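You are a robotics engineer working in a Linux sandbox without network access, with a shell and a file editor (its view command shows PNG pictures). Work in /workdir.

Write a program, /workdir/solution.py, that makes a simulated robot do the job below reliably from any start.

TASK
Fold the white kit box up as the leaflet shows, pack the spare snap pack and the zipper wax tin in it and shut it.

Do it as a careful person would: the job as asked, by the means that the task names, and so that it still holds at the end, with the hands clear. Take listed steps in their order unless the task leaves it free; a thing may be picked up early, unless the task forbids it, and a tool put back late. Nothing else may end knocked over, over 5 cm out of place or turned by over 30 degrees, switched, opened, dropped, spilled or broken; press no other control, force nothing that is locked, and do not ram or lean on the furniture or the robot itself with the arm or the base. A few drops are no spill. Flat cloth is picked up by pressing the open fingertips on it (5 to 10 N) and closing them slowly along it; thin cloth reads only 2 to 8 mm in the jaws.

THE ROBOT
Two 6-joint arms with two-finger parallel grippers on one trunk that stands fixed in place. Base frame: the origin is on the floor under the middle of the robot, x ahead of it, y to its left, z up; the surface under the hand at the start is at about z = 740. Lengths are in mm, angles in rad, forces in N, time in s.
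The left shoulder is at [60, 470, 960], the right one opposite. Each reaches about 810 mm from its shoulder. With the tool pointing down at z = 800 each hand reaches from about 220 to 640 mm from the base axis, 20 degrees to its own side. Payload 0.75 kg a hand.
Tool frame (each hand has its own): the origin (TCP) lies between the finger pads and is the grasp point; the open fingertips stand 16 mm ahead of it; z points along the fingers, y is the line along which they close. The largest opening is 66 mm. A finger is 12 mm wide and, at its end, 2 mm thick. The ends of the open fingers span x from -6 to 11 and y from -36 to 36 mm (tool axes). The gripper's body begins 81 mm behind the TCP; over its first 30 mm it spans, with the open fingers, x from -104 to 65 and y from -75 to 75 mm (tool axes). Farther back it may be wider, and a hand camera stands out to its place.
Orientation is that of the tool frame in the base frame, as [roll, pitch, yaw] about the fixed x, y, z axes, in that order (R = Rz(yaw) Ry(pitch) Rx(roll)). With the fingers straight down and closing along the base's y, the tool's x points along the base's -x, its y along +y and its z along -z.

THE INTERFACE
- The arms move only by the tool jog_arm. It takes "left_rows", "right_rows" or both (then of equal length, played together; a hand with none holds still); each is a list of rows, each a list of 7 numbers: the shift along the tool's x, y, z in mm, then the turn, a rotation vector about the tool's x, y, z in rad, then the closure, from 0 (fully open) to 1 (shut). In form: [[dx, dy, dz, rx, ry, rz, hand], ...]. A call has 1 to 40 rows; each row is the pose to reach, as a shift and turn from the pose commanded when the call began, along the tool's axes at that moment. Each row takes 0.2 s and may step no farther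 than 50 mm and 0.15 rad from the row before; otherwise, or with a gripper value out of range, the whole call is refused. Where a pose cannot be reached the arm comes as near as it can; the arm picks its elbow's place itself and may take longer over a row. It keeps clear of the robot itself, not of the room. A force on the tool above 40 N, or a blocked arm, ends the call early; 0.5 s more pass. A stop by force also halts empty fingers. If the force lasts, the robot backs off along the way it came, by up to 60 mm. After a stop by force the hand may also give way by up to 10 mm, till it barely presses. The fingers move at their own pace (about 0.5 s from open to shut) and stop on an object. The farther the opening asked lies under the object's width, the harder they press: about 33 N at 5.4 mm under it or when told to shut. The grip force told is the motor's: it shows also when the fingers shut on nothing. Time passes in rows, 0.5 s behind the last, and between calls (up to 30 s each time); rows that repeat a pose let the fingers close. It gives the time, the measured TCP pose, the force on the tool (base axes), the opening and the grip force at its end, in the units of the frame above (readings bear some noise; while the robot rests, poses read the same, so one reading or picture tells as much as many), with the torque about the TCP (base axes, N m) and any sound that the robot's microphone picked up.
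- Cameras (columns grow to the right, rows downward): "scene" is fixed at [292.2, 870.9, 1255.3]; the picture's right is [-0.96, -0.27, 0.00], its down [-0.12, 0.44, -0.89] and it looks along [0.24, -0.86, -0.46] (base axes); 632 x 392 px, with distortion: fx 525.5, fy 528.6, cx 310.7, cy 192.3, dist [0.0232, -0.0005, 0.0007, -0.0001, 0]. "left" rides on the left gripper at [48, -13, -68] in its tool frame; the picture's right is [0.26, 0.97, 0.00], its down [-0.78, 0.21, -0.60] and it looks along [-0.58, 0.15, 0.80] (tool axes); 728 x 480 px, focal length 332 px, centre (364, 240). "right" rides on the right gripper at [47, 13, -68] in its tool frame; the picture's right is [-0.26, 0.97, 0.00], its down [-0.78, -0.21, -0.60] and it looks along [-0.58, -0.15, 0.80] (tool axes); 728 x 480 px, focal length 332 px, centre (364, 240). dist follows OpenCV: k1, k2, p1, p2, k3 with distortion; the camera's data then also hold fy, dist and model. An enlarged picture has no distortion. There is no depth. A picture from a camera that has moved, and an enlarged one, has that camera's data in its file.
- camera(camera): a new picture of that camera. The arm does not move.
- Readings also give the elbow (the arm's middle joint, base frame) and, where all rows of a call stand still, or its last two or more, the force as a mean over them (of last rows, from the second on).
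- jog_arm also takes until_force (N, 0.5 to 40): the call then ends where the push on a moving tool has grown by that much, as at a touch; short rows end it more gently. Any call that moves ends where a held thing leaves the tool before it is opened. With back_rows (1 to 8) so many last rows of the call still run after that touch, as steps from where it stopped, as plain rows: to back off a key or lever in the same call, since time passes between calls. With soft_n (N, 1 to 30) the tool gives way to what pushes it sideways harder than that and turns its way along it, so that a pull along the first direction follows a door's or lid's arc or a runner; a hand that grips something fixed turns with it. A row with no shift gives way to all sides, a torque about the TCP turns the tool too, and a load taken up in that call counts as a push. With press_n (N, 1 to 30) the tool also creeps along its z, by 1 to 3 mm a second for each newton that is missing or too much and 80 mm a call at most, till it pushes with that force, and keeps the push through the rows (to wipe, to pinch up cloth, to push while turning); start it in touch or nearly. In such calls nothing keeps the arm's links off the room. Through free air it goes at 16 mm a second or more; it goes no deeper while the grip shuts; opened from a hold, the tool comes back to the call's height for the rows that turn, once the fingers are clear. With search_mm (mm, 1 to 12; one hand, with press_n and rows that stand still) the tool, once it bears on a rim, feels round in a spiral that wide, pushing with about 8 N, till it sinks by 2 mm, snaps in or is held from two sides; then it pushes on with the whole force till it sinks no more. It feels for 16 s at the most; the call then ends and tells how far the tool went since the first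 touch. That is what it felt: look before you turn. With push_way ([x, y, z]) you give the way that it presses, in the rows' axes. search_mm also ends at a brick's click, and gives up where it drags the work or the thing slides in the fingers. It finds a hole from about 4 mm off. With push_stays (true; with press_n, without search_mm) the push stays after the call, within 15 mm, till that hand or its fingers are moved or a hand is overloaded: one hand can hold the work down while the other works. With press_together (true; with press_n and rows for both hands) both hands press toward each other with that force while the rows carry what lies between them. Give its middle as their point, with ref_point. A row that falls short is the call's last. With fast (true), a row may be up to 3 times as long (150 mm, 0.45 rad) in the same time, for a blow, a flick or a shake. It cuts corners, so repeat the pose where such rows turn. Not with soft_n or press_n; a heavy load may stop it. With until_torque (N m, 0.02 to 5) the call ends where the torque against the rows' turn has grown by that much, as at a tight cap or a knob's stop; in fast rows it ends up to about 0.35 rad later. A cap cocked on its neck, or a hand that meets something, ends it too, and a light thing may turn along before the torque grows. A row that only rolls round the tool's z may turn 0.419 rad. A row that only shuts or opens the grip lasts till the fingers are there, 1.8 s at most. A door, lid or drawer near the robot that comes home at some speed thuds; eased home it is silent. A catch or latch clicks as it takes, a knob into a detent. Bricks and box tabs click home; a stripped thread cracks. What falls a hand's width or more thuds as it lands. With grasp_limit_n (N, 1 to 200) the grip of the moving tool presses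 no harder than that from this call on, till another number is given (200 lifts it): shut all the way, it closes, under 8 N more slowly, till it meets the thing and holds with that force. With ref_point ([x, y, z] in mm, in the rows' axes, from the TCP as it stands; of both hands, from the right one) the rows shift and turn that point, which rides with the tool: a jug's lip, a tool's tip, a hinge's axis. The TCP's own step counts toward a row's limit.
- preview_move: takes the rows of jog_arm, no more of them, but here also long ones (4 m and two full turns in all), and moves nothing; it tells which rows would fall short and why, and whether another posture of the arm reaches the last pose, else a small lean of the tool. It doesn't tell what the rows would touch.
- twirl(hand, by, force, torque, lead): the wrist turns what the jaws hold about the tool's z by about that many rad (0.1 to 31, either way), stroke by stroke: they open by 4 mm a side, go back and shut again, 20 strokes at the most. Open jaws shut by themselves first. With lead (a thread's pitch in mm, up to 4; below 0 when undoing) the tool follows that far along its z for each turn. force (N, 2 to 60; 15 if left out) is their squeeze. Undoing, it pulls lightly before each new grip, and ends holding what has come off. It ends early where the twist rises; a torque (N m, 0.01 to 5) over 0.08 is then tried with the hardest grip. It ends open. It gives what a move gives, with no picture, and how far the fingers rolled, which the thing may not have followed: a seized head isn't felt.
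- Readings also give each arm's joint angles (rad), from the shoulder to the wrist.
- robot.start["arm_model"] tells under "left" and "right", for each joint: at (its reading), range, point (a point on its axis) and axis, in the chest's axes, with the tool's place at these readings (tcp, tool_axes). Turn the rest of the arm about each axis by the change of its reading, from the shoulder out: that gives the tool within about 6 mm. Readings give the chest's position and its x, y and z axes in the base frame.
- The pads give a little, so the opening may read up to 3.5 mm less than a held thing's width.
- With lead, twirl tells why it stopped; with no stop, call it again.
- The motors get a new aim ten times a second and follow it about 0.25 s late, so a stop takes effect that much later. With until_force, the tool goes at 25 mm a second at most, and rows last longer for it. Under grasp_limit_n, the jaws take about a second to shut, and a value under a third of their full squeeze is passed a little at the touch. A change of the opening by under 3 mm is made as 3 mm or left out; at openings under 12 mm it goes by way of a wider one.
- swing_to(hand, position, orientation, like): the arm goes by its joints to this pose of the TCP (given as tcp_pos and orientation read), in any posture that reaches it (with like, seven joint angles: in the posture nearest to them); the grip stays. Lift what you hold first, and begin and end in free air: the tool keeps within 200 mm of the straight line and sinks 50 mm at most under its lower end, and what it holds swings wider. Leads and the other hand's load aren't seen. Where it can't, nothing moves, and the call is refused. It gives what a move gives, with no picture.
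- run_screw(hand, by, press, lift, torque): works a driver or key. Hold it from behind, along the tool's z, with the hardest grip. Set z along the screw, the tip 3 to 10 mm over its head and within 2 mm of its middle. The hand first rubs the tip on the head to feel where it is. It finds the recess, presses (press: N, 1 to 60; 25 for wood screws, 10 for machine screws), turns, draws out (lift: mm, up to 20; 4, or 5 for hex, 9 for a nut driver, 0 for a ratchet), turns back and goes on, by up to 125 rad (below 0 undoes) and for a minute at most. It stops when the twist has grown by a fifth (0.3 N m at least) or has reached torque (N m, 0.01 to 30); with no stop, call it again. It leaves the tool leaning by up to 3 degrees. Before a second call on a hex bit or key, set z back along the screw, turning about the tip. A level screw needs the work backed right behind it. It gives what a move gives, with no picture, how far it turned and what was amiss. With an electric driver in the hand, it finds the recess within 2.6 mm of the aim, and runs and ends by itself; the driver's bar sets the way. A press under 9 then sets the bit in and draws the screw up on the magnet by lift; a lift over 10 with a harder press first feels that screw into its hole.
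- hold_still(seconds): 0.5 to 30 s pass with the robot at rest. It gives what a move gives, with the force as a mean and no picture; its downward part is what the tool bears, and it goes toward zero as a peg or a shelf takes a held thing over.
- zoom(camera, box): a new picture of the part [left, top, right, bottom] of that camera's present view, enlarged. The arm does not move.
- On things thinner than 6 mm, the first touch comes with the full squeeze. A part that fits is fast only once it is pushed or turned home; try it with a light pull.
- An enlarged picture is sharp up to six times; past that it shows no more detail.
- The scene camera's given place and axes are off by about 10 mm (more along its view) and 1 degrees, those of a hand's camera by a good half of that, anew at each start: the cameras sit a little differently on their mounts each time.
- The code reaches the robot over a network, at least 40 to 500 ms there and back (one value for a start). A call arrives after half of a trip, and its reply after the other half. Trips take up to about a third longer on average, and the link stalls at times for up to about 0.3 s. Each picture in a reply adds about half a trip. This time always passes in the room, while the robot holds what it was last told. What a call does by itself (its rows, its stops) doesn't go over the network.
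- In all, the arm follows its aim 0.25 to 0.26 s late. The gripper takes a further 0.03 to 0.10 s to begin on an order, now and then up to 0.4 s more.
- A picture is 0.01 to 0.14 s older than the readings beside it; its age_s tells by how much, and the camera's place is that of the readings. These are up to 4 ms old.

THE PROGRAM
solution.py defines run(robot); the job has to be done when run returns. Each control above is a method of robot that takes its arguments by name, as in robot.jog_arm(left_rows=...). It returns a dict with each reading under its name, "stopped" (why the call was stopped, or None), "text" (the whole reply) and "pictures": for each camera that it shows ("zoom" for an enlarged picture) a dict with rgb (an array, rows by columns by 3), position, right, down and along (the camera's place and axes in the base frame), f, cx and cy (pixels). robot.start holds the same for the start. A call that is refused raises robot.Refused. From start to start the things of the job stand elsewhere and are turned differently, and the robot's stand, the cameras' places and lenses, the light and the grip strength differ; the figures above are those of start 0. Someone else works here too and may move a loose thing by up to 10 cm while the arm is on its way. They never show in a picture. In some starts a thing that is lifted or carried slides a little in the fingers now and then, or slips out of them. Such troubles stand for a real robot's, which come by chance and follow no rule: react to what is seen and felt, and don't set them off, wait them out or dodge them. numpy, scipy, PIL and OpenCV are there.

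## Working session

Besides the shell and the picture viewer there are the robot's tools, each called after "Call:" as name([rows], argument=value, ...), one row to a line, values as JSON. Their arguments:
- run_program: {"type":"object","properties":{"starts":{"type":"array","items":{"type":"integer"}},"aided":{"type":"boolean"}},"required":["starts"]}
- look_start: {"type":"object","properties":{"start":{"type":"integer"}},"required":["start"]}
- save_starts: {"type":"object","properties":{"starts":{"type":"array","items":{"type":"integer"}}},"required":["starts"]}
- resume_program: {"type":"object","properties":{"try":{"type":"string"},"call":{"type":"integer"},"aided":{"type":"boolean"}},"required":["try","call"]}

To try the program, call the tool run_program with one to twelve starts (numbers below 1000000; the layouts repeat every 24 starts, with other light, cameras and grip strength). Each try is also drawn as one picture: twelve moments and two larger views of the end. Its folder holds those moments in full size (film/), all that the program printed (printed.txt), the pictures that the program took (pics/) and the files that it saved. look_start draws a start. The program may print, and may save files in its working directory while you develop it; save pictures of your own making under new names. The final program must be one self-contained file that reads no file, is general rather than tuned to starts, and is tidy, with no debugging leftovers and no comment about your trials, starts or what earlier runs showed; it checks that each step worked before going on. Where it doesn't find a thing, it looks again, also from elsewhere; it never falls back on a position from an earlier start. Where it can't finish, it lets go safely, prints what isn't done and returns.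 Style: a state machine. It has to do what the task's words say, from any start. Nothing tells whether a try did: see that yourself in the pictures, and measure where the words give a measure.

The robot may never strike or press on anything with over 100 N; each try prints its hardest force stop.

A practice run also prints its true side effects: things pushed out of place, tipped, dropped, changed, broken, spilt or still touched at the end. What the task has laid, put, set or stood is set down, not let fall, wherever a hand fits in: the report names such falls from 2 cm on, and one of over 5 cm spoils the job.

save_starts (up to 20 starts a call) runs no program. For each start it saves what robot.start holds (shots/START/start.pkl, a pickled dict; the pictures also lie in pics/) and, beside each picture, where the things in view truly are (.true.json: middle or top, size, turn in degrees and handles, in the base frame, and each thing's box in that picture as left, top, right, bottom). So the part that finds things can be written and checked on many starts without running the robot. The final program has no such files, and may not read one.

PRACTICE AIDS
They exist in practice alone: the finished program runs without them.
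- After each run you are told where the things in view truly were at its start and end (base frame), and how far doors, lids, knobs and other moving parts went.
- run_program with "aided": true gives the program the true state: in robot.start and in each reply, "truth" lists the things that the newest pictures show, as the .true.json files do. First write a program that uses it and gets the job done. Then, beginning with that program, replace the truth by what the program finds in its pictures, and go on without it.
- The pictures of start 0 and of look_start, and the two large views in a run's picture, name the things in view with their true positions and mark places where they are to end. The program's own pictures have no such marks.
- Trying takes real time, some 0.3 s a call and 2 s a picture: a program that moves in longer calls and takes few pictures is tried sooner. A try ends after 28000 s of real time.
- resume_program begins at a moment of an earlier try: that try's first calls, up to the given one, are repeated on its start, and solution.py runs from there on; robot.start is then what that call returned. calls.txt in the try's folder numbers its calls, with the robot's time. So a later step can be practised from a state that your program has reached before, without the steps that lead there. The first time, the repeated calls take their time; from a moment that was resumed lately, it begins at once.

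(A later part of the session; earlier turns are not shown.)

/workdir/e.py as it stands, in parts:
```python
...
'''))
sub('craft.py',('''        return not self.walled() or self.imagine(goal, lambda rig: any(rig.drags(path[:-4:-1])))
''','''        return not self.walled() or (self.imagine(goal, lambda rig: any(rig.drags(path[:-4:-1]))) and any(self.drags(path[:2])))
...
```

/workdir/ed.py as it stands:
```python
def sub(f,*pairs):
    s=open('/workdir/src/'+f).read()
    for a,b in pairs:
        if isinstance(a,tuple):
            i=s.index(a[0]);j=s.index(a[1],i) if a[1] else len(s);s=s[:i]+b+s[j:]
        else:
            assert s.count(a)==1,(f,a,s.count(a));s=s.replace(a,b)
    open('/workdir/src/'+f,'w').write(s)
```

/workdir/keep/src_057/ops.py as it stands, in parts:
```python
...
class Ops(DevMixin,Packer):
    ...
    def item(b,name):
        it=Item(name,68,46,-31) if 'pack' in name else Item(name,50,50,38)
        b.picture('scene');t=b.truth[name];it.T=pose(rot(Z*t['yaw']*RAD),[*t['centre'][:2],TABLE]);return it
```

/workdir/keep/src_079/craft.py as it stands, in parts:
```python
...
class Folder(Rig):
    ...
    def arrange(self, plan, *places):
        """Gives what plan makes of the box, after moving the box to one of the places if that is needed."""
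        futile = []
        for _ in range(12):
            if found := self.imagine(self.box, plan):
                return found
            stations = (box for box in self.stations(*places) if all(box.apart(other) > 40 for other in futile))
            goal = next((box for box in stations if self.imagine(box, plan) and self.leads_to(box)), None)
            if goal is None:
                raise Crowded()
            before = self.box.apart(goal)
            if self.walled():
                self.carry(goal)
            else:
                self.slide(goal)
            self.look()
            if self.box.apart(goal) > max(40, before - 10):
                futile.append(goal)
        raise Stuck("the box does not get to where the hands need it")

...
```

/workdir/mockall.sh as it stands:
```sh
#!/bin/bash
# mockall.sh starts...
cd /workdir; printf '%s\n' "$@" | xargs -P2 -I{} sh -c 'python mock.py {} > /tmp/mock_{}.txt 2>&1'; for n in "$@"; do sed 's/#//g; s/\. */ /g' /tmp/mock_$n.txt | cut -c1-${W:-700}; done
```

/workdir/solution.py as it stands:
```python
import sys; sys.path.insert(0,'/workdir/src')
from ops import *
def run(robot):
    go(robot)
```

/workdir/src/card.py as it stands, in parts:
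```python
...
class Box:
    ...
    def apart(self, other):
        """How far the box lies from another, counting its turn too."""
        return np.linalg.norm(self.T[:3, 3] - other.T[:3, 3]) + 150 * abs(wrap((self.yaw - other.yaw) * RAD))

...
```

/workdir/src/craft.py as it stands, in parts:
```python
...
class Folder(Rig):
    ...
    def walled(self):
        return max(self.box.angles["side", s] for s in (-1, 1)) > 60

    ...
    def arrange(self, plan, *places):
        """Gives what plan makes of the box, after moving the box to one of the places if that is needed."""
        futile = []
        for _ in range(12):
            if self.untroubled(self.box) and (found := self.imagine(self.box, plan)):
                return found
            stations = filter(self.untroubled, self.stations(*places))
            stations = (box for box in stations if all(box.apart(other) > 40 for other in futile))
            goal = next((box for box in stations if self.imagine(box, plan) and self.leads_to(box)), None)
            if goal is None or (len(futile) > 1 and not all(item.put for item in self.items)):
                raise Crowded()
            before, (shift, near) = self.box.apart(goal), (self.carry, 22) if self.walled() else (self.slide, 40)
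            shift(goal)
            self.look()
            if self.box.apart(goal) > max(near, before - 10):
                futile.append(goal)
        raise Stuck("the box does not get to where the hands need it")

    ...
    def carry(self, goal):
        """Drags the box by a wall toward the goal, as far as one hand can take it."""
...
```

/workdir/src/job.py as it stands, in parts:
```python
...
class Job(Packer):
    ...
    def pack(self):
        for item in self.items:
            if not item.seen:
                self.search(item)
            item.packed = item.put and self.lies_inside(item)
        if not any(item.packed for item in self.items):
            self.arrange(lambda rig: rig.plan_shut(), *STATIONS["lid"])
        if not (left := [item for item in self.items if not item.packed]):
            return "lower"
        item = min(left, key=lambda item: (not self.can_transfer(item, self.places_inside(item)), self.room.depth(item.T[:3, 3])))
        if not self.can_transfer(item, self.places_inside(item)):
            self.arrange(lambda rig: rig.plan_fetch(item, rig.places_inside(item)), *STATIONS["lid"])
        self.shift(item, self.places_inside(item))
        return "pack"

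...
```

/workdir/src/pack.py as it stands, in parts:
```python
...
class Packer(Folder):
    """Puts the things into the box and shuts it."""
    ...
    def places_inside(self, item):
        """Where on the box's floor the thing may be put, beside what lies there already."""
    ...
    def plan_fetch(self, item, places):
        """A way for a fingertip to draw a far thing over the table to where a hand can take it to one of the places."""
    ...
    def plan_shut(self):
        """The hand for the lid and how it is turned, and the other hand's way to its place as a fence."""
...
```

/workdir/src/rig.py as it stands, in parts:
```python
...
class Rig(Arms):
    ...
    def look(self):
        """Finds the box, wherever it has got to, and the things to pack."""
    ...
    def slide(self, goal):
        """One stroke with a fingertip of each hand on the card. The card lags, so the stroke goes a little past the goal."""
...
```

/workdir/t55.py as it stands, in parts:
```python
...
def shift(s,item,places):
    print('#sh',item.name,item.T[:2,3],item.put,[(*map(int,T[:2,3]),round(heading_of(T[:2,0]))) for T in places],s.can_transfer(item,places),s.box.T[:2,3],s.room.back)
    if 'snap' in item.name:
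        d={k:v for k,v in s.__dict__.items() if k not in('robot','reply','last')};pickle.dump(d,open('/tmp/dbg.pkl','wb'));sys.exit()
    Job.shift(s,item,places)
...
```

```bash
cd /workdir && python - <<'E'
from ed import sub
sub('craft.py',("""            before, (shift, near) = self.box.apart(goal), (self.carry, 22) if self.walled() else (self.slide, 40)
            shift(goal)
            self.look()
            if self.box.apart(goal) > max(near, before - 10):
""","""            before = self.box.apart(goal)
            if self.walled():
                self.carry(goal)
            else:
                self.slide(goal)
            self.look()
            if self.box.apart(goal) > max(22 if self.walled() else 40, before - 10):
"""))
E
(nohup python -u mock.py 1022 > /tmp/mock_1022.txt 2>&1 &); sleep 560; tail -3 /tmp/m14.txt; cat /tmp/mock_1022.txt | cut -c1-2500
```

```text
#c-> [558.  37.] 46
#carry [547.  29.] 29
#c-> [547.  29.] 29
WARN call 28 {'left shoulder': 134} ['transfer', 'transfer', 'park', 'travel', 'move'] #shifted zipper wax tin [223. 557.] #fetch spare snap pack While raising the sides: the spare snap pack is out of reach. #slide [355. 167.] 80 #single [364. 202.] #s-> [364. 202.] 61 #slide [355. 167.] 80 #s-> [355. 169.] 83 #carry [357. 139.] -46 #c-> [357. 139.] -46 #carry [263. 252.] -100 #c-> [320. 309.] -100 #carry [263. 252.] -100 #c-> [320. 309.] -100 #carry [263. 237.] -112 #c-> [315. 327.] -112 #carry [263. 237.] -112 #c-> [315. 327.] -112 #fetch spare snap pack While turning the ears in: the spare snap pack is out of reach. #carry [268. 247.] -112 #c-> [319. 329.] -112 #carry [258. 243.] -100 #c-> [320. 304.] -100 #carry [258. 243.] -100 #c-> [320. 304.] -100 #shifted spare snap pack [216. 478.] #carry [417.  95.] -100 #c-> [417.  95.]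 -100 #carry [417.  95.] -112 #c-> [417.  95.] -112 #carry [497.  14.] 36 #c-> [497.  14.] 36 #carry [461.  57.] 32 #c-> [461.  57.] 32 #carry [592.  95.] 134 #c-> [592.  95.] 134 #carry [593. -14.] 64 #c-> [597.   3.] 88 #carry [593. -14.] 64 #c-> [593. -14.] 64 #carry [502.  95.] -156 #c-> [585.  19.] 89 #carry [502.  95.] -156 #c-> [527.  99.] 172 #carry [545.  29.] 29 #c-> [565.  53.] 71 #carry [545.  29.] 29 #c-> [555.  37.] 46 #carry [545.  29.] 29 #c-> [545.  29.] 29 
```

```bash
cd /workdir; ps aux | grep "mock.py" | grep -v grep; grep -v "probe\|holder" /tmp/m14.txt | tail -8; tail -c 500 /tmp/mock_1022.txt; echo; grep -n "def arrange" -A22 src/craft.py
```

```text
#carry [504.  95.] -156
#c-> [530.  99.] 172
#carry [547.  29.] 29
#c-> [568.  53.] 71
#carry [547.  29.] 29
#c-> [558.  37.] 46
#carry [547.  29.] 29
#c-> [547.  29.] 29
 14.] 36 #carry [461.  57.] 32 #c-> [461.  57.] 32 #carry [592.  95.] 134 #c-> [592.  95.] 134 #carry [593. -14.] 64 #c-> [597.   3.] 88 #carry [593. -14.] 64 #c-> [593. -14.] 64 #carry [502.  95.] -156 #c-> [585.  19.] 89 #carry [502.  95.] -156 #c-> [527.  99.] 172 #carry [545.  29.] 29 #c-> [565.  53.] 71 #carry [545.  29.] 29 #c-> [555.  37.] 46 #carry [545.  29.] 29 #c-> [545.  29.] 29 While packing the snap pack and the tin: there is no place on the table where the hands have room for it. 
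129:    def arrange(self, plan, *places):
130-        """Gives what plan makes of the box, after moving the box to one of the places if that is needed."""
131-        futile = []
132-        for _ in range(12):
133-            if self.untroubled(self.box) and (found := self.imagine(self.box, plan)):
134-                return found
135-            stations = filter(self.untroubled, self.stations(*places))
136-            stations = (box for box in stations if all(box.apart(other) > 40 for other in futile))
137-            goal = next((box for box in stations if self.imagine(box, plan) and self.leads_to(box)), None)
138-            if goal is None or (len(futile) > 1 and not all(item.put for item in self.items)):
139-                raise Crowded()
140-            before = self.box.apart(goal)
141-            if self.walled():
142-                self.carry(goal)
143-            else:
144-                self.slide(goal)
145-            self.look()
146-            if self.box.apart(goal) > max(22 if self.walled() else 40, before - 10):
147-                futile.append(goal)
148-        raise Stuck("the box does not get to where the hands need it")
149-
150-    def drags(self, path):
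151-        """Ways to pinch a standing wall and take the box along the path, each with how good it is."""
```

```bash
cd /workdir && pkill -f mock.py; ls runs | tail -22; for r in runs/077_*; do echo $r; grep "^#carry\|^#c->\|^#==\|^#shifted\|^While\|^#fetch" $r/log.txt | sed -n '/state back/,$p' | tr '\n' ' ' | cut -c1-900; echo; done
```

```text
075_start27
075_start29
075_start31
075_start39
076_start39
077_start110
077_start134
077_start158
077_start62
078_start110
079_start240000
079_start240002
079_start240003
079_start240005
079_start240007
079_start240008
079_start240009
079_start240011
079_start240013
079_start240015
079_start240017
079_start240023
runs/077_start110
#== state back call 662 #carry [521.  96.] -154 #c-> [577.  77.] 133 #carry [521.  96.] -154 #c-> [520.  96.] -154 #== state back call 721 #== state pack call 721 #shifted zipper wax tin [554. 114.] #== state pack call 750 #shifted spare snap pack [492.  83.] #== state pack call 775 #== state lower call 775 #== state tuck call 790 #== state tuck call 809 #== state tuck call 833 #== state tuck call 853 #== state tuck call 872 #== state tuck call 891 #== state tuck call 904 #== state shut call 923 #== state lower call 940 #carry [498.  96.] -154 #c-> [500.  95.] -154 #== state tuck call 977 

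runs/077_start134
#== state back call 667 #carry [520.  96.] -154 #c-> [579.  73.] 131 #carry [520.  96.] -154 #c-> [520.  96.] -154 #== state back call 725 #== state pack call 725 #shifted zipper wax tin [483.  82.] #== state pack call 749 While packing the snap pack and the tin: the spare snap pack is not in the fingers. #== state pack call 768 #shifted spare snap pack [546. 111.] #== state pack call 794 #== state lower call 794 #== state tuck call 807 #== state shut call 821 

runs/077_start158
#== state back call 640 #carry [521.  96.] -154 #c-> [574.  78.] 132 #carry [521.  96.] -154 #c-> [521.  95.] -154 #== state back call 696 #== state pack call 696 #shifted zipper wax tin [555. 113.] #== state pack call 725 #shifted spare snap pack [492.  83.] #== state pack call 753 #== state lower call 753 #== state tuck call 767 #== state shut call 779 

runs/077_start62
#== state back call 699 #carry [518.  96.] -154 #c-> [550.  98.] 165 #carry [518.  96.] -154 #c-> [518.  97.] -154 #== state back call 756 #== state pack call 756 #carry [495.  96.] -154 #c-> [496.  96.] -154 #shifted zipper wax tin [531. 108.] #== state pack call 803 #shifted spare snap pack [468.  79.] #== state pack call 840 #== state lower call 840 #== state tuck call 851 #== state shut call 870 
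```

```bash
cd /workdir && sed -n '/state pack call 749/,/state lower/p' runs/077_start134/log.txt | cut -c1-260; python - <<'E'
from ed import sub
sub('job.py',("""        if not any(item.packed for item in self.items):
            self.arrange(lambda rig: rig.plan_shut(), *STATIONS["lid"])
""","""        if not any(item.put for item in self.items):
            self.arrange(lambda rig: rig.plan_shut(), *STATIONS["lid"])
"""),("""            self.arrange(lambda rig: rig.plan_fetch(item, rig.places_inside(item)), *STATIONS["lid"])
""","""            plan = Packer.plan_transfer if item.put else Packer.plan_fetch
            self.arrange(lambda rig: plan(rig, item, rig.places_inside(item)), *STATIONS["lid"])
"""))
E
(nohup python -u mock.py 1022 > /tmp/mock_1022.txt 2>&1 &); (nohup python -u mock.py 14 > /tmp/mock_14.txt 2>&1 &) ; sleep 480; tail -c 700 /tmp/mock_14.txt; echo; tail -c 700 /tmp/mock_1022.txt
```

```text
#== state pack call 749
#-- taking the spare snap pack 2 call 749
    confirm 213 0.6 [-0.8 -1.3 -0.2]
    aim True [-0.6 -3.5 -5.9]
  ~ 757 spare snap pack [318.0, 528.0, 749.0] -> [272.0, 501.0, 749.0] tilt 0
    probe front=90 top=87 inner=92 back=41 flap=59 w-=96 w+=98 tilt 0 true-est [-5.3 -8.1  0.1] gap 0.7 F [0.7 1.6 2.2] err [-2.2  0.5 -1.2]
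While packing the snap pack and the tin: the spare snap pack is not in the fingers.
#-- getting on with packing the snap pack and the tin 1 call 760
look #768 t=1538 front=90 top=87 inner=92 back=41 flap=59 w-=96 w+=98 est:  fit 0.79 moved [0.  0.7 0.1] tilt 0 true-est [-5.3 -8.8  0. ]
    items [ 2. -7.] [-3. -9.]
#== state pack call 768
#-- taking the spare snap pack 3 call 768
    confirm 213 0.62 [-0.9 -2.  -0.2]
    aim True [-0.4 -4.1 -2.5]
    probe front=90 top=87 inner=92 back=41 flap=59 w-=96 w+=98 tilt 0 true-est [-5.3 -8.8  0. ] gap 45.0 F [2.3 2.  5.7] err [-0.5  0.4 -0.6]
  ~ 779 spare snap pack [268.0, 498.0, 749.0] -> [269.0, 499.0, 817.0] tilt 1
  ~ 781 spare snap pack [268.0, 496.0, 819.0] -> [540.0, 104.0, 815.0] tilt 1
    confirm 199 0.6 [-1.1 -1.4 -0.2]
  ~ 783 spare snap pack [540.0, 103.0, 815.0] -> [540.0, 103.0, 753.0] tilt 1
    probe front=90 top=87 inner=92 back=41 flap=59 w-=96 w+=98 tilt 0 true-est [-4.3 -8.8  0. ] gap 45.0 F [-8.4  6.1  6.5] err [ 0.8 -0.8  4.1]
#shifted spare snap pack [546. 111.]
look #794 t=1576 front=90 top=87 inner=92 back=41 flap=59 w-=96 w+=98 est:  fit 0.77 moved [ 0.8 -0.7  0.3] tilt 0 true-est [-5.1 -8.1 -0.2]
    items [ -7. -10.] [-7. -6.]
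#== state pack call 794
#== state lower call 794
.] -112 #c-> [419.  95.] -112 #carry [500.  14.] 36 #c-> [500.  14.] 36 #carry [463.  57.] 32 #c-> [463.  57.] 32 #carry [594.  95.] 134 #c-> [594.  95.] 134 #carry [595. -14.] 64 #c-> [599.   3.] 88 #carry [595. -14.] 64 #c-> [595. -14.] 64 #carry [504.  95.] -156 #c-> [591.  18.] 89 #carry [504.  95.] -156 #c-> [530.  99.] 172 #shifted zipper wax tin [567.  90.] WARN call 408 {'left back': 1} ['transfer', 'transfer', 'approach', 'travel', 'move'] #shifted spare snap pack [499. 100.] #carry [547.  29.] 29 #c-> [559.  89.] 130 #carry [547.  29.] 29 #c-> [565.  47.] 63 #carry [547.  29.] 29 #c-> [562.  42.] 55 #carry [547.  29.] 29 #c-> [547.  29.] 29 END done 14 ok 476 calls 1073 s; cpu 344

ack [216. 478.] #carry [417.  95.] -100 #c-> [417.  95.] -100 #carry [417.  95.] -112 #c-> [417.  95.] -112 #carry [497.  14.] 36 #c-> [497.  14.] 36 #carry [461.  57.] 32 #c-> [461.  57.] 32 #carry [592.  95.] 134 #c-> [592.  95.] 134 #carry [593. -14.] 64 #c-> [597.   3.] 88 #carry [593. -14.] 64 #c-> [593. -14.] 64 #carry [502.  95.] -156 #c-> [585.  19.] 89 #carry [502.  95.] -156 #c-> [527.  99.] 172 #shifted spare snap pack [557.  89.] WARN call 485 {'left shoulder': 134} ['transfer', 'transfer', 'approach', 'travel', 'move'] #shifted zipper wax tin [489. 100.] #carry [545.  29.] 29 #c-> [565.  53.] 71 #carry [545.  29.] 29 #c-> [555.  37.] 46 #carry [545.  29.] 29 #c-> [545.  29.] 29 
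```

```bash
cd /workdir; tail -c 100 /tmp/mock_1022.txt; W=3000 timeout 570 ./mockall.sh $(seq 0 13) $(seq 15 23) | grep -o "WARN[^]]*\]\|END.*\|While[^.]*" | cut -c1-150
```

```text
> [555.  37.] 46 #carry [545.  29.] 29 #c-> [545.  29.] 29 END done 14 ok 544 calls 1197 s; cpu 480
END done 0 ok 340 calls 784 s; cpu 33
END done 1 ok 340 calls 804 s; cpu 26
END done 2 ok 348 calls 784 s; cpu 29
END done 3 ok 344 calls 816 s; cpu 30
END done 4 ok 361 calls 843 s; cpu 29
END done 5 ok 345 calls 801 s; cpu 27
END done 6 ok 352 calls 815 s; cpu 29
END done 7 ok 341 calls 804 s; cpu 27
WARN call 308 {'right back': 1} ['fetch', 'fetch', 'approach', 'travel', 'move']
END done 8 ok 350 calls 809 s; cpu 32
END done 9 ok 340 calls 784 s; cpu 23
WARN call 315 {'right back': 15} ['fetch', 'fetch', 'approach', 'travel', 'move']
END done 10 ok 357 calls 820 s; cpu 30
END done 11 ok 338 calls 773 s; cpu 25
WARN call 138 {'right stand': 1} ['ears', 'fold_ear', 'approach', 'place', 'move']
END done 12 ok 349 calls 806 s; cpu 27
END done 13 ok 349 calls 794 s; cpu 29
END done 15 ok 341 calls 790 s; cpu 23
END done 16 ok 350 calls 805 s; cpu 35
END done 17 ok 340 calls 798 s; cpu 29
WARN call 317 {'right back': 23} ['fetch', 'fetch', 'approach', 'travel', 'move']
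END done 18 ok 359 calls 836 s; cpu 29
WARN call 132 {'right stand': 1} ['ears', 'fold_ear', 'approach', 'place', 'move']
END done 19 ok 343 calls 803 s; cpu 30
END done 20 ok 340 calls 776 s; cpu 29
WARN call 308 {'right back': 1} ['fetch', 'fetch', 'approach', 'travel', 'move']
END done 21 ok 350 calls 806 s; cpu 38
END done 22 ok 341 calls 792 s; cpu 28
END done 23 ok 351 calls 808 s; cpu 34
```

```bash
cd /workdir && python build.py && wc solution.py && python -m pyflakes solution.py 2>&1 | head; awk '{ if (length($0)>139) print FILENAME": "FNR": "length($0) }' solution.py; grep -n "probe\|pickle\|open(" solution.py | head; cp solution.py keep/solution_080.py; rm -rf keep/src_080; cp -r src keep/src_080; sed -n 1,40p solution.py
```

```text
2297 lines; longest 139
  2297  14418 114385 solution.py
python3.13: No module named pyflakes
1396:        probes = [path[k] for k in sorted({round(t) for t in np.linspace(0, len(path) - 1, 4)})]
1397:        walls = [standing(box) for box in probes]
1410:                        way = steps(hand, probes, spot, pitch, roll)
"""Folds the white kit box from its flat blank, packs the snap pack and the wax tin in it and shuts it.

The program keeps a model of the box (where it lies, and the angle of each crease) and fits it to the edges in its pictures
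after every step. The flat blank first serves as a target to calibrate the arms and the cameras. One hand then holds the
card down while the other bends a panel past its place, so that the crease sets. The state machine is the class Job, at the end.
"""
import copy
import functools
import itertools
import math
from collections import Counter

import cv2
import numpy as np
from scipy import ndimage
from scipy.ndimage import map_coordinates
from scipy.optimize import least_squares
from scipy.spatial import ConvexHull
from scipy.spatial.transform import Rotation

X, Y, Z = np.eye(3)
RAD = math.pi / 180


class Stuck(Exception):
    """A step cannot be done, or did not work."""


class Crowded(Stuck):
    """There is no room for a step."""


class Blocked(Stuck):
    """An arm was stopped before its goal."""


class GiveUp(Exception):
    """A step has failed too often."""
```

Call:
run_program(starts=[480001,480004,480006,480010,480012,480014,480016,480018,480019,480020,480021,480022])

```text
start 480001: the program ran to its end; ended at 1146 s after 519 calls; force stops 0; side effects: none; picture: runs/080_start480001/film.png
truly, at the start (base frame, mm): white kit box middle [422.0, -42.0, 741.0], turned -14.0 degrees; spare snap pack middle [433.0, -338.0, 749.0], turned -40.0 degrees; white kit box inside top [422.0, -40.0, 743.0], turned -14.0 degrees; zipper wax tin middle [318.0, -262.0, 749.0], turned 31.0 degrees; white kit box left back ear middle [333.0, 76.0, 741.0], turned to 0.0 degrees (shut 90.0, open 0.0); white kit box left side middle [311.0, -14.0, 741.0], turned to 0.0 degrees (shut 90.0, open 0.0); white kit box back wall middle [444.0, 50.0, 741.0], turned to -0.0 degrees (shut 90.0, open 0.0); white kit box left lid wing middle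 [368.0, 164.0, 741.0], turned to 0.0 degrees (shut 90.0, open 0.0); white kit box lid middle [466.0, 136.0, 741.0], turned to 0.0 degrees (shut 90.0, open 0.0); white kit box left front ear middle [288.0, -104.0, 741.0], turned to -0.0 degrees (shut 90.0, open 0.0); white kit box front wall middle [399.0, -133.0, 741.0], turned to -0.0 degrees (shut 90.0, open 0.0); white kit box inner wall middle [384.0, -193.0, 741.0], turned to -0.0 degrees (shut 90.0, open 0.0); white kit box right back ear middle [555.0, 20.0, 741.0], turned to 0.0 degrees (shut 90.0, open 0.0); white kit box right side middle [532.0, -69.0, 741.0], turned to 0.0 degrees (shut 90.0, open 0.0); white kit box lid flap middle [487.0, 218.0, 741.0], turned to 0.0 degrees (shut 90.0, open 0.0); white kit box wall top middle [391.0, -163.0, 741.0], turned to -0.0 degrees (shut 90.0, open 0.0)
truly, at the end (base frame, mm): white kit box middle [389.0, -60.0, 741.0], turned 22.0 degrees; white kit box wall top middle [412.0, -119.0, 797.0], turned to 89.5 degrees (shut 90.0, open 0.0); white kit box left side middle [308.0, -91.0, 769.0], turned to 90.6 degrees (shut 90.0, open 0.0); white kit box left lid wing middle [314.0, -84.0, 773.0], turned to 99.3 degrees (shut 90.0, open 0.0); white kit box front wall middle [413.0, -122.0, 769.0], turned to 89.5 degrees (shut 90.0, open 0.0); white kit box inner wall middle [411.0, -115.0, 769.0], turned to 89.7 degrees (shut 90.0, open 0.0); white kit box lid flap middle [409.0, -111.0, 767.0], turned to 84.6 degrees (shut 90.0, open 0.0); white kit box lid middle [386.0, -53.0, 793.0], turned to 95.2 degrees (shut 90.0, open 0.0); white kit box back wall middle [364.0, 3.0, 769.0], turned to 87.9 degrees (shut 90.0, open 0.0); white kit box right side middle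 [469.0, -28.0, 769.0], turned to 89.8 degrees (shut 90.0, open 0.0); kit box leaflet middle [706.0, 169.0, 873.0], turned -85.0 degrees; blue window panel middle [385.0, 565.0, 753.0], turned -90.0 degrees
truly, parts that move: white kit box left back ear turns from 90 (shut) to 0 (open) degrees: 0 at the start, -55.7 to 158.9 on the way, 89.5 at the end; white kit box left side turns from 90 (shut) to 0 (open) degrees: 0 at the start, 0 to 154.1 on the way, 90.6 at the end; white kit box back wall turns from 90 (shut) to 0 (open) degrees: -0 at the start, -4.6 to 90.5 on the way, 87.9 at the end; white kit box left lid wing turns from 90 (shut) to 0 (open) degrees: 0 at the start, 0 to 170.2 on the way, 99.3 at the end; white kit box lid turns from 90 (shut) to 0 (open) degrees: 0 at the start, -0.1 to 95.2 on the way, 95.2 at the end; white kit box left front ear turns from 90 (shut) to 0 (open) degrees: -0 at the start, -55.8 to 156.7 on the way, 89.6 at the end; white kit box front wall turns from 90 (shut) to 0 (open) degrees: -0 at the start, -0.6 to 90.4 on the way, 89.5 at the end; white kit box inner wall turns from 90 (shut) to 0 (open) degrees: -0 at the start, -0 to 101.1 on the way, 89.7 at the end
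The box is folded, packed and shut.

start 480004: the program ran to its end; ended at 520 s after 209 calls; force stops 0; side effects: none; picture: runs/080_start480004/film.png
truly, at the start (base frame, mm): white kit box middle [414.0, 115.0, 741.0], turned 136.0 degrees; spare snap pack middle [574.0, -359.0, 749.0], turned -75.0 degrees; white kit box inside top [413.0, 113.0, 743.0], turned 136.0 degrees; zipper wax tin middle [341.0, -245.0, 749.0], turned -121.0 degrees; white kit box back wall middle [349.0, 47.0, 741.0], turned to -0.0 degrees (shut 90.0, open 0.0); white kit box right back ear middle [268.0, 127.0, 741.0], turned to 0.0 degrees (shut 90.0, open 0.0); white kit box lid middle [287.0, -18.0, 741.0], turned to -0.0 degrees (shut 90.0, open 0.0); white kit box left back ear middle [432.0, -31.0, 741.0], turned to 0.0 degrees (shut 90.0, open 0.0); white kit box right side middle [332.0, 194.0, 741.0], turned to 0.0 degrees (shut 90.0, open 0.0); white kit box right lid wing middle [211.0, 51.0, 741.0], turned to 0.0 degrees (shut 90.0, open 0.0); white kit box left side middle [497.0, 35.0, 741.0], turned to -0.0 degrees (shut 90.0, open 0.0); white kit box left lid wing middle [359.0, -91.0, 741.0], turned to 0.0 degrees (shut 90.0, open 0.0); white kit box front wall middle [480.0, 183.0, 741.0], turned to -0.0 degrees (shut 90.0, open 0.0); white kit box lid flap middle [229.0, -78.0, 741.0], turned to 0.0 degrees (shut 90.0, open 0.0); white kit box right front ear middle [396.0, 260.0, 741.0], turned to -0.0 degrees (shut 90.0, open 0.0); white kit box wall top middle [501.0, 205.0, 741.0], turned to -0.0 degrees (shut 90.0, open 0.0)
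truly, at the end (base frame, mm): white kit box middle [328.0, 57.0, 742.0], turned -98.0 degrees; spare snap pack middle [574.0, -359.0, 749.0], turned -75.0 degrees; white kit box inside top [329.0, 56.0, 743.0], turned -98.0 degrees; zipper wax tin middle [341.0, -245.0, 749.0], turned -121.0 degrees; white kit box left side middle [340.0, 143.0, 769.0], turned to 88.9 degrees (shut 90.0, open 0.0); white kit box left front ear middle [253.0, 168.0, 769.0], turned to -25.5 degrees (shut 90.0, open 0.0); white kit box left back ear middle [430.0, 143.0, 769.0], turned to -25.5 degrees (shut 90.0, open 0.0); white kit box right side middle [312.0, -56.0, 742.0], turned to 0.0 degrees (shut 90.0, open 0.0); white kit box right back ear middle [403.0, -69.0, 742.0], turned to 0.0 degrees (shut 90.0, open 0.0); white kit box front wall middle [234.0, 70.0, 741.0], turned to -0.4 degrees (shut 90.0, open 0.0); white kit box wall top middle [204.0, 74.0, 741.0], turned to 0.0 degrees (shut 90.0, open 0.0); white kit box back wall middle [421.0, 44.0, 742.0], turned to 0.0 degrees (shut 90.0, open 0.0); white kit box right front ear middle [220.0, -43.0, 742.0], turned to 0.2 degrees (shut 90.0, open 0.0); white kit box inner wall middle [174.0, 78.0, 741.0], turned to -0.0 degrees (shut 90.0, open 0.0); white kit box left lid wing middle [526.0, 132.0, 742.0], turned to 0.1 degrees (shut 90.0, open 0.0); white kit box right lid wing middle [498.0, -71.0, 742.0], turned to 0.0 degrees (shut 90.0, open 0.0)
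truly, parts that move: white kit box back wall turns from 90 (shut) to 0 (open) degrees: -0 at the start, -0 to -0 on the way, 0 at the end; white kit box right back ear turns from 90 (shut) to 0 (open) degrees: 0 at the start, 0 to 0 on the way, 0 at the end; white kit box lid turns from 90 (shut) to 0 (open) degrees: -0 at the start, -0 to -0 on the way, 0 at the end; white kit box left back ear turns from 90 (shut) to 0 (open) degrees: 0 at the start, -51.7 to 0.1 on the way, -25.5 at the end; white kit box right side turns from 90 (shut) to 0 (open) degrees: 0 at the start, 0 to 0.1 on the way, 0 at the end; white kit box right lid wing turns from 90 (shut) to 0 (open) degrees: 0 at the start, 0 to 0.1 on the way, 0 at the end; white kit box left side turns from 90 (shut) to 0 (open) degrees: -0 at the start, -0 to 152.9 on the way, 88.9 at the end; white kit box left lid wing turns from 90 (shut) to 0 (open) degrees: 0 at the start, 0 to 0.1 on the way, 0.1 at the end
While raising the sides: a hand met something on its way down.
While raising the sides: the zipper wax tin is out of reach.
While raising the sides: the zipper wax tin is out of reach.
While raising the sides: the zipper wax tin is out of reach.
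While raising the sides: the zipper wax tin is out of reach.
While raising the sides: the zipper wax tin is out of reach.
Giving up, as folding ('side', 1) did not work. Not done: raising the sides, turning the ears in, raising the front wall, rolling the front wall in, locking its tabs, folding the lid's wings, folding the lid's flap, raising the back wall, packing the snap pack and the tin, lowering the lid, tucking the flap in, pressing the lid shut.

start 480006: the program ran to its end; ended at 1199 s after 541 calls; force stops 0; side effects: none; picture: runs/080_start480006/film.png
truly, at the start (base frame, mm): white kit box middle [477.0, -48.0, 741.0], turned 25.0 degrees; spare snap pack middle [430.0, -284.0, 749.0], turned 138.0 degrees; white kit box inside top [476.0, -47.0, 743.0], turned 25.0 degrees; zipper wax tin middle [322.0, -243.0, 749.0], turned 75.0 degrees; white kit box left back ear middle [334.0, -13.0, 741.0], turned to 0.0 degrees (shut 90.0, open 0.0); white kit box left lid wing middle [305.0, 76.0, 741.0], turned to 0.0 degrees (shut 90.0, open 0.0); white kit box back wall middle [436.0, 37.0, 741.0], turned to -0.0 degrees (shut 90.0, open 0.0); white kit box lid middle [398.0, 117.0, 741.0], turned to -0.0 degrees (shut 90.0, open 0.0); white kit box left side middle [373.0, -97.0, 741.0], turned to 0.0 degrees (shut 90.0, open 0.0); white kit box lid flap middle [363.0, 194.0, 741.0], turned to 0.0 degrees (shut 90.0, open 0.0); white kit box right back ear middle [540.0, 84.0, 741.0], turned to 0.0 degrees (shut 90.0, open 0.0); white kit box right lid wing middle [490.0, 164.0, 741.0], turned to 0.0 degrees (shut 90.0, open 0.0); white kit box left front ear middle [413.0, -181.0, 741.0], turned to -0.0 degrees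 (shut 90.0, open 0.0); white kit box front wall middle [517.0, -134.0, 741.0], turned to -0.0 degrees (shut 90.0, open 0.0); white kit box right side middle [580.0, 0.0, 741.0], turned to 0.0 degrees (shut 90.0, open 0.0); white kit box inner wall middle [543.0, -189.0, 741.0], turned to -0.0 degrees (shut 90.0, open 0.0)
truly, at the end (base frame, mm): white kit box middle [389.0, -59.0, 741.0], turned 21.0 degrees; white kit box wall top middle [412.0, -118.0, 797.0], turned to 90.2 degrees (shut 90.0, open 0.0); white kit box front wall middle [413.0, -121.0, 769.0], turned to 89.5 degrees (shut 90.0, open 0.0); white kit box left side middle [308.0, -90.0, 769.0], turned to 90.1 degrees (shut 90.0, open 0.0); white kit box left lid wing middle [313.0, -82.0, 773.0], turned to 98.0 degrees (shut 90.0, open 0.0); white kit box inner wall middle [410.0, -115.0, 769.0], turned to 89.0 degrees (shut 90.0, open 0.0); white kit box lid flap middle [409.0, -110.0, 767.0], turned to 84.6 degrees (shut 90.0, open 0.0); white kit box lid middle [386.0, -52.0, 793.0], turned to 95.1 degrees (shut 90.0, open 0.0); white kit box right front ear middle [465.0, -98.0, 769.0], turned to 89.6 degrees (shut 90.0, open 0.0); white kit box back wall middle [365.0, 4.0, 769.0], turned to 87.9 degrees (shut 90.0, open 0.0); white kit box right back ear middle [419.0, 21.0, 769.0], turned to 89.5 degrees (shut 90.0, open 0.0); white kit box right lid wing middle [462.0, -25.0, 773.0], turned to 95.9 degrees (shut 90.0, open 0.0); white kit box right side middle [470.0, -28.0, 769.0], turned to 90.1 degrees (shut 90.0, open 0.0); kit box leaflet middle [719.0, 206.0, 873.0], turned -90.0 degrees; blue window panel middle [385.0, 565.0, 753.0], turned -90.0 degrees
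truly, parts that move: white kit box left back ear turns from 90 (shut) to 0 (open) degrees: 0 at the start, -52.6 to 160.7 on the way, 92.6 at the end; white kit box left lid wing turns from 90 (shut) to 0 (open) degrees: 0 at the start, 0 to 167 on the way, 98 at the end; white kit box back wall turns from 90 (shut) to 0 (open) degrees: -0 at the start, -3.4 to 90.5 on the way, 87.9 at the end; white kit box lid turns from 90 (shut) to 0 (open) degrees: -0 at the start, -0.2 to 95.2 on the way, 95.1 at the end; white kit box left side turns from 90 (shut) to 0 (open) degrees: 0 at the start, 0 to 153.2 on the way, 90.1 at the end; white kit box lid flap turns from 90 (shut) to 0 (open) degrees: 0 at the start, 0 to 110.5 on the way, 84.6 at the end; white kit box right back ear turns from 90 (shut) to 0 (open) degrees: 0 at the start, -48.3 to 158.2 on the way, 89.5 at the end; white kit box right lid wing turns from 90 (shut) to 0 (open) degrees: 0 at the start, 0 to 163.7 on the way, 95.9 at the end
The box is folded, packed and shut.

start 480010: the program ran to its end; ended at 1207 s after 545 calls; force stops 0; side effects: none; picture: runs/080_start480010/film.png
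truly, at the start (base frame, mm): white kit box middle [435.0, 42.0, 741.0], turned 2.0 degrees; spare snap pack middle [668.0, -240.0, 749.0], turned -91.0 degrees; white kit box inside top [435.0, 44.0, 743.0], turned 2.0 degrees; zipper wax tin middle [520.0, -252.0, 749.0], turned 139.0 degrees; white kit box left side middle [321.0, 38.0, 741.0], turned to -0.0 degrees (shut 90.0, open 0.0); white kit box left back ear middle [317.0, 130.0, 741.0], turned to 0.0 degrees (shut 90.0, open 0.0); white kit box inner wall middle [442.0, -113.0, 741.0], turned to -0.0 degrees (shut 90.0, open 0.0); white kit box back wall middle [431.0, 137.0, 741.0], turned to -0.0 degrees (shut 90.0, open 0.0); white kit box left front ear middle [325.0, -55.0, 741.0], turned to -0.0 degrees (shut 90.0, open 0.0); white kit box wall top middle [440.0, -83.0, 741.0], turned to -0.0 degrees (shut 90.0, open 0.0); white kit box front wall middle [439.0, -52.0, 741.0], turned to -0.0 degrees (shut 90.0, open 0.0); white kit box left lid wing middle [325.0, 224.0, 741.0], turned to 0.0 degrees (shut 90.0, open 0.0); white kit box lid middle [428.0, 226.0, 741.0], turned to 0.0 degrees (shut 90.0, open 0.0); white kit box right side middle [549.0, 47.0, 741.0], turned to 0.0 degrees (shut 90.0, open 0.0); white kit box right back ear middle [545.0, 140.0, 741.0], turned to 0.0 degrees (shut 90.0, open 0.0); white kit box right front ear middle [553.0, -45.0, 741.0], turned to -0.0 degrees (shut 90.0, open 0.0)
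truly, at the end (base frame, mm): white kit box middle [446.0, -100.0, 741.0], turned 20.0 degrees; white kit box left front ear middle [414.0, -179.0, 769.0], turned to 89.6 degrees (shut 90.0, open 0.0); white kit box left side middle [365.0, -129.0, 769.0], turned to 89.8 degrees (shut 90.0, open 0.0); white kit box left lid wing middle [369.0, -122.0, 773.0], turned to 93.9 degrees (shut 90.0, open 0.0); white kit box wall top middle [468.0, -160.0, 797.0], turned to 86.5 degrees (shut 90.0, open 0.0); white kit box lid middle [444.0, -93.0, 793.0], turned to 95.1 degrees (shut 90.0, open 0.0); white kit box front wall middle [469.0, -163.0, 769.0], turned to 89.5 degrees (shut 90.0, open 0.0); white kit box inner wall middle [467.0, -156.0, 770.0], turned to 92.7 degrees (shut 90.0, open 0.0); white kit box lid flap middle [465.0, -152.0, 767.0], turned to 84.6 degrees (shut 90.0, open 0.0); white kit box right front ear middle [522.0, -140.0, 769.0], turned to 89.6 degrees (shut 90.0, open 0.0); white kit box back wall middle [423.0, -36.0, 769.0], turned to 87.9 degrees (shut 90.0, open 0.0); white kit box right lid wing middle [520.0, -68.0, 773.0], turned to 94.6 degrees (shut 90.0, open 0.0); white kit box right side middle [528.0, -70.0, 769.0], turned to 89.8 degrees (shut 90.0, open 0.0)
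truly, parts that move: white kit box left side turns from 90 (shut) to 0 (open) degrees: -0 at the start, -0 to 147.1 on the way, 89.8 at the end; white kit box left back ear turns from 90 (shut) to 0 (open) degrees: 0 at the start, -28.1 to 159.4 on the way, 89.5 at the end; white kit box inner wall turns from 90 (shut) to 0 (open) degrees: -0 at the start, -0 to 99.8 on the way, 92.7 at the end; white kit box back wall turns from 90 (shut) to 0 (open) degrees: -0 at the start, -6.1 to 90.6 on the way, 87.9 at the end; white kit box left front ear turns from 90 (shut) to 0 (open) degrees: -0 at the start, -28.2 to 159.7 on the way, 89.6 at the end; white kit box wall top turns from 90 (shut) to 0 (open) degrees: -0 at the start, -0.1 to 98.2 on the way, 86.5 at the end; white kit box front wall turns from 90 (shut) to 0 (open) degrees: -0 at the start, -0.1 to 90.4 on the way, 89.5 at the end; white kit box left lid wing turns from 90 (shut) to 0 (open) degrees: 0 at the start, 0 to 161.1 on the way, 93.9 at the end
The box is folded, packed and shut.

start 480012: the program ran to its end; ended at 1178 s after 604 calls; force stops 0; side effects: none; picture: runs/080_start480012/film.png
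truly, at the start (base frame, mm): white kit box middle [410.0, 29.0, 741.0], turned 11.0 degrees; spare snap pack middle [527.0, -258.0, 749.0], turned -147.0 degrees; white kit box inside top [410.0, 31.0, 743.0], turned 11.0 degrees; zipper wax tin middle [430.0, -288.0, 749.0], turned -105.0 degrees; white kit box left back ear middle [280.0, 98.0, 741.0], turned to 0.0 degrees (shut 90.0, open 0.0); white kit box back wall middle [391.0, 122.0, 741.0], turned to -0.0 degrees (shut 90.0, open 0.0); white kit box left side middle [298.0, 7.0, 741.0], turned to -0.0 degrees (shut 90.0, open 0.0); white kit box left lid wing middle [273.0, 192.0, 741.0], turned to 0.0 degrees (shut 90.0, open 0.0); white kit box lid middle [374.0, 209.0, 741.0], turned to 0.0 degrees (shut 90.0, open 0.0); white kit box left front ear middle [316.0, -84.0, 741.0], turned to -0.0 degrees (shut 90.0, open 0.0); white kit box front wall middle [429.0, -63.0, 741.0], turned to -0.0 degrees (shut 90.0, open 0.0); white kit box right back ear middle [503.0, 143.0, 741.0], turned to 0.0 degrees (shut 90.0, open 0.0); white kit box right side middle [522.0, 52.0, 741.0], turned to 0.0 degrees (shut 90.0, open 0.0); white kit box right lid wing middle [474.0, 232.0, 741.0], turned to 0.0 degrees (shut 90.0, open 0.0); white kit box wall top middle [435.0, -93.0, 741.0], turned to -0.0 degrees (shut 90.0, open 0.0); white kit box lid flap middle [357.0, 292.0, 741.0], turned to 0.0 degrees (shut 90.0, open 0.0)
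truly, at the end (base frame, mm): white kit box middle [393.0, -55.0, 741.0], turned 21.0 degrees; white kit box wall top middle [416.0, -114.0, 797.0], turned to 89.8 degrees (shut 90.0, open 0.0); white kit box front wall middle [417.0, -117.0, 769.0], turned to 89.5 degrees (shut 90.0, open 0.0); white kit box inner wall middle [414.0, -110.0, 769.0], turned to 89.5 degrees (shut 90.0, open 0.0); white kit box left side middle [312.0, -86.0, 769.0], turned to 89.8 degrees (shut 90.0, open 0.0); white kit box left lid wing middle [316.0, -79.0, 773.0], turned to 95.9 degrees (shut 90.0, open 0.0); white kit box lid flap middle [413.0, -106.0, 767.0], turned to 84.6 degrees (shut 90.0, open 0.0); white kit box lid middle [390.0, -48.0, 793.0], turned to 95.2 degrees (shut 90.0, open 0.0); white kit box back wall middle [368.0, 8.0, 769.0], turned to 87.9 degrees (shut 90.0, open 0.0); white kit box right side middle [473.0, -23.0, 769.0], turned to 90.3 degrees (shut 90.0, open 0.0); blue window panel middle [385.0, 565.0, 753.0], turned -90.0 degrees; kit box leaflet middle [720.0, 205.0, 873.0], turned -89.0 degrees
truly, parts that move: white kit box left back ear turns from 90 (shut) to 0 (open) degrees: 0 at the start, -31.7 to 160 on the way, 89.5 at the end; white kit box back wall turns from 90 (shut) to 0 (open) degrees: -0 at the start, -5.2 to 90.5 on the way, 87.9 at the end; white kit box left side turns from 90 (shut) to 0 (open) degrees: -0 at the start, -0 to 147.8 on the way, 89.8 at the end; white kit box left lid wing turns from 90 (shut) to 0 (open) degrees: 0 at the start, 0 to 164.4 on the way, 95.9 at the end; white kit box lid turns from 90 (shut) to 0 (open) degrees: 0 at the start, -0.1 to 95.2 on the way, 95.2 at the end; white kit box left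 front ear turns from 90 (shut) to 0 (open) degrees: -0 at the start, -31.8 to 158.6 on the way, 89.6 at the end; white kit box front wall turns from 90 (shut) to 0 (open) degrees: -0 at the start, -0.4 to 90.4 on the way, 89.5 at the end; white kit box right back ear turns from 90 (shut) to 0 (open) degrees: 0 at the start, -73.6 to 157.1 on the way, 89.5 at the end
While turning the ears in: the fingers shut on nothing.
The box is folded, packed and shut.

start 480014: the program ran to its end; ended at 2629 s after 817 calls; force stops 2, the hardest at 40 N; side effects: wj kit box is still touched; picture: runs/080_start480014/film.png
truly, at the start (base frame, mm): white kit box middle [416.0, 293.0, 741.0], turned 67.0 degrees; spare snap pack middle [585.0, 110.0, 749.0], turned -9.0 degrees; white kit box inside top [414.0, 294.0, 743.0], turned 67.0 degrees; zipper wax tin middle [437.0, 85.0, 749.0], turned -76.0 degrees; kit box leaflet middle [440.0, 625.0, 873.0], turned -38.0 degrees; white kit box right back ear middle [374.0, 434.0, 741.0], turned to 0.0 degrees (shut 90.0, open 0.0); white kit box right lid wing middle [283.0, 459.0, 741.0], turned to 0.0 degrees (shut 90.0, open 0.0); white kit box right side middle [460.0, 399.0, 741.0], turned to 0.0 degrees (shut 90.0, open 0.0); white kit box back wall middle [329.0, 330.0, 741.0], turned to -0.0 degrees (shut 90.0, open 0.0); white kit box lid middle [247.0, 364.0, 741.0], turned to 0.0 degrees (shut 90.0, open 0.0); white kit box lid flap middle [169.0, 396.0, 741.0], turned to 0.0 degrees (shut 90.0, open 0.0); white kit box right front ear middle [545.0, 363.0, 741.0], turned to -0.0 degrees (shut 90.0, open 0.0); white kit box left lid wing middle [205.0, 270.0, 741.0], turned to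 0.0 degrees (shut 90.0, open 0.0); white kit box left back ear middle [287.0, 224.0, 741.0], turned to 0.0 degrees (shut 90.0, open 0.0); white kit box front wall middle [503.0, 257.0, 741.0], turned to -0.0 degrees (shut 90.0, open 0.0); white kit box left side middle [372.0, 188.0, 741.0], turned to 0.0 degrees (shut 90.0, open 0.0)
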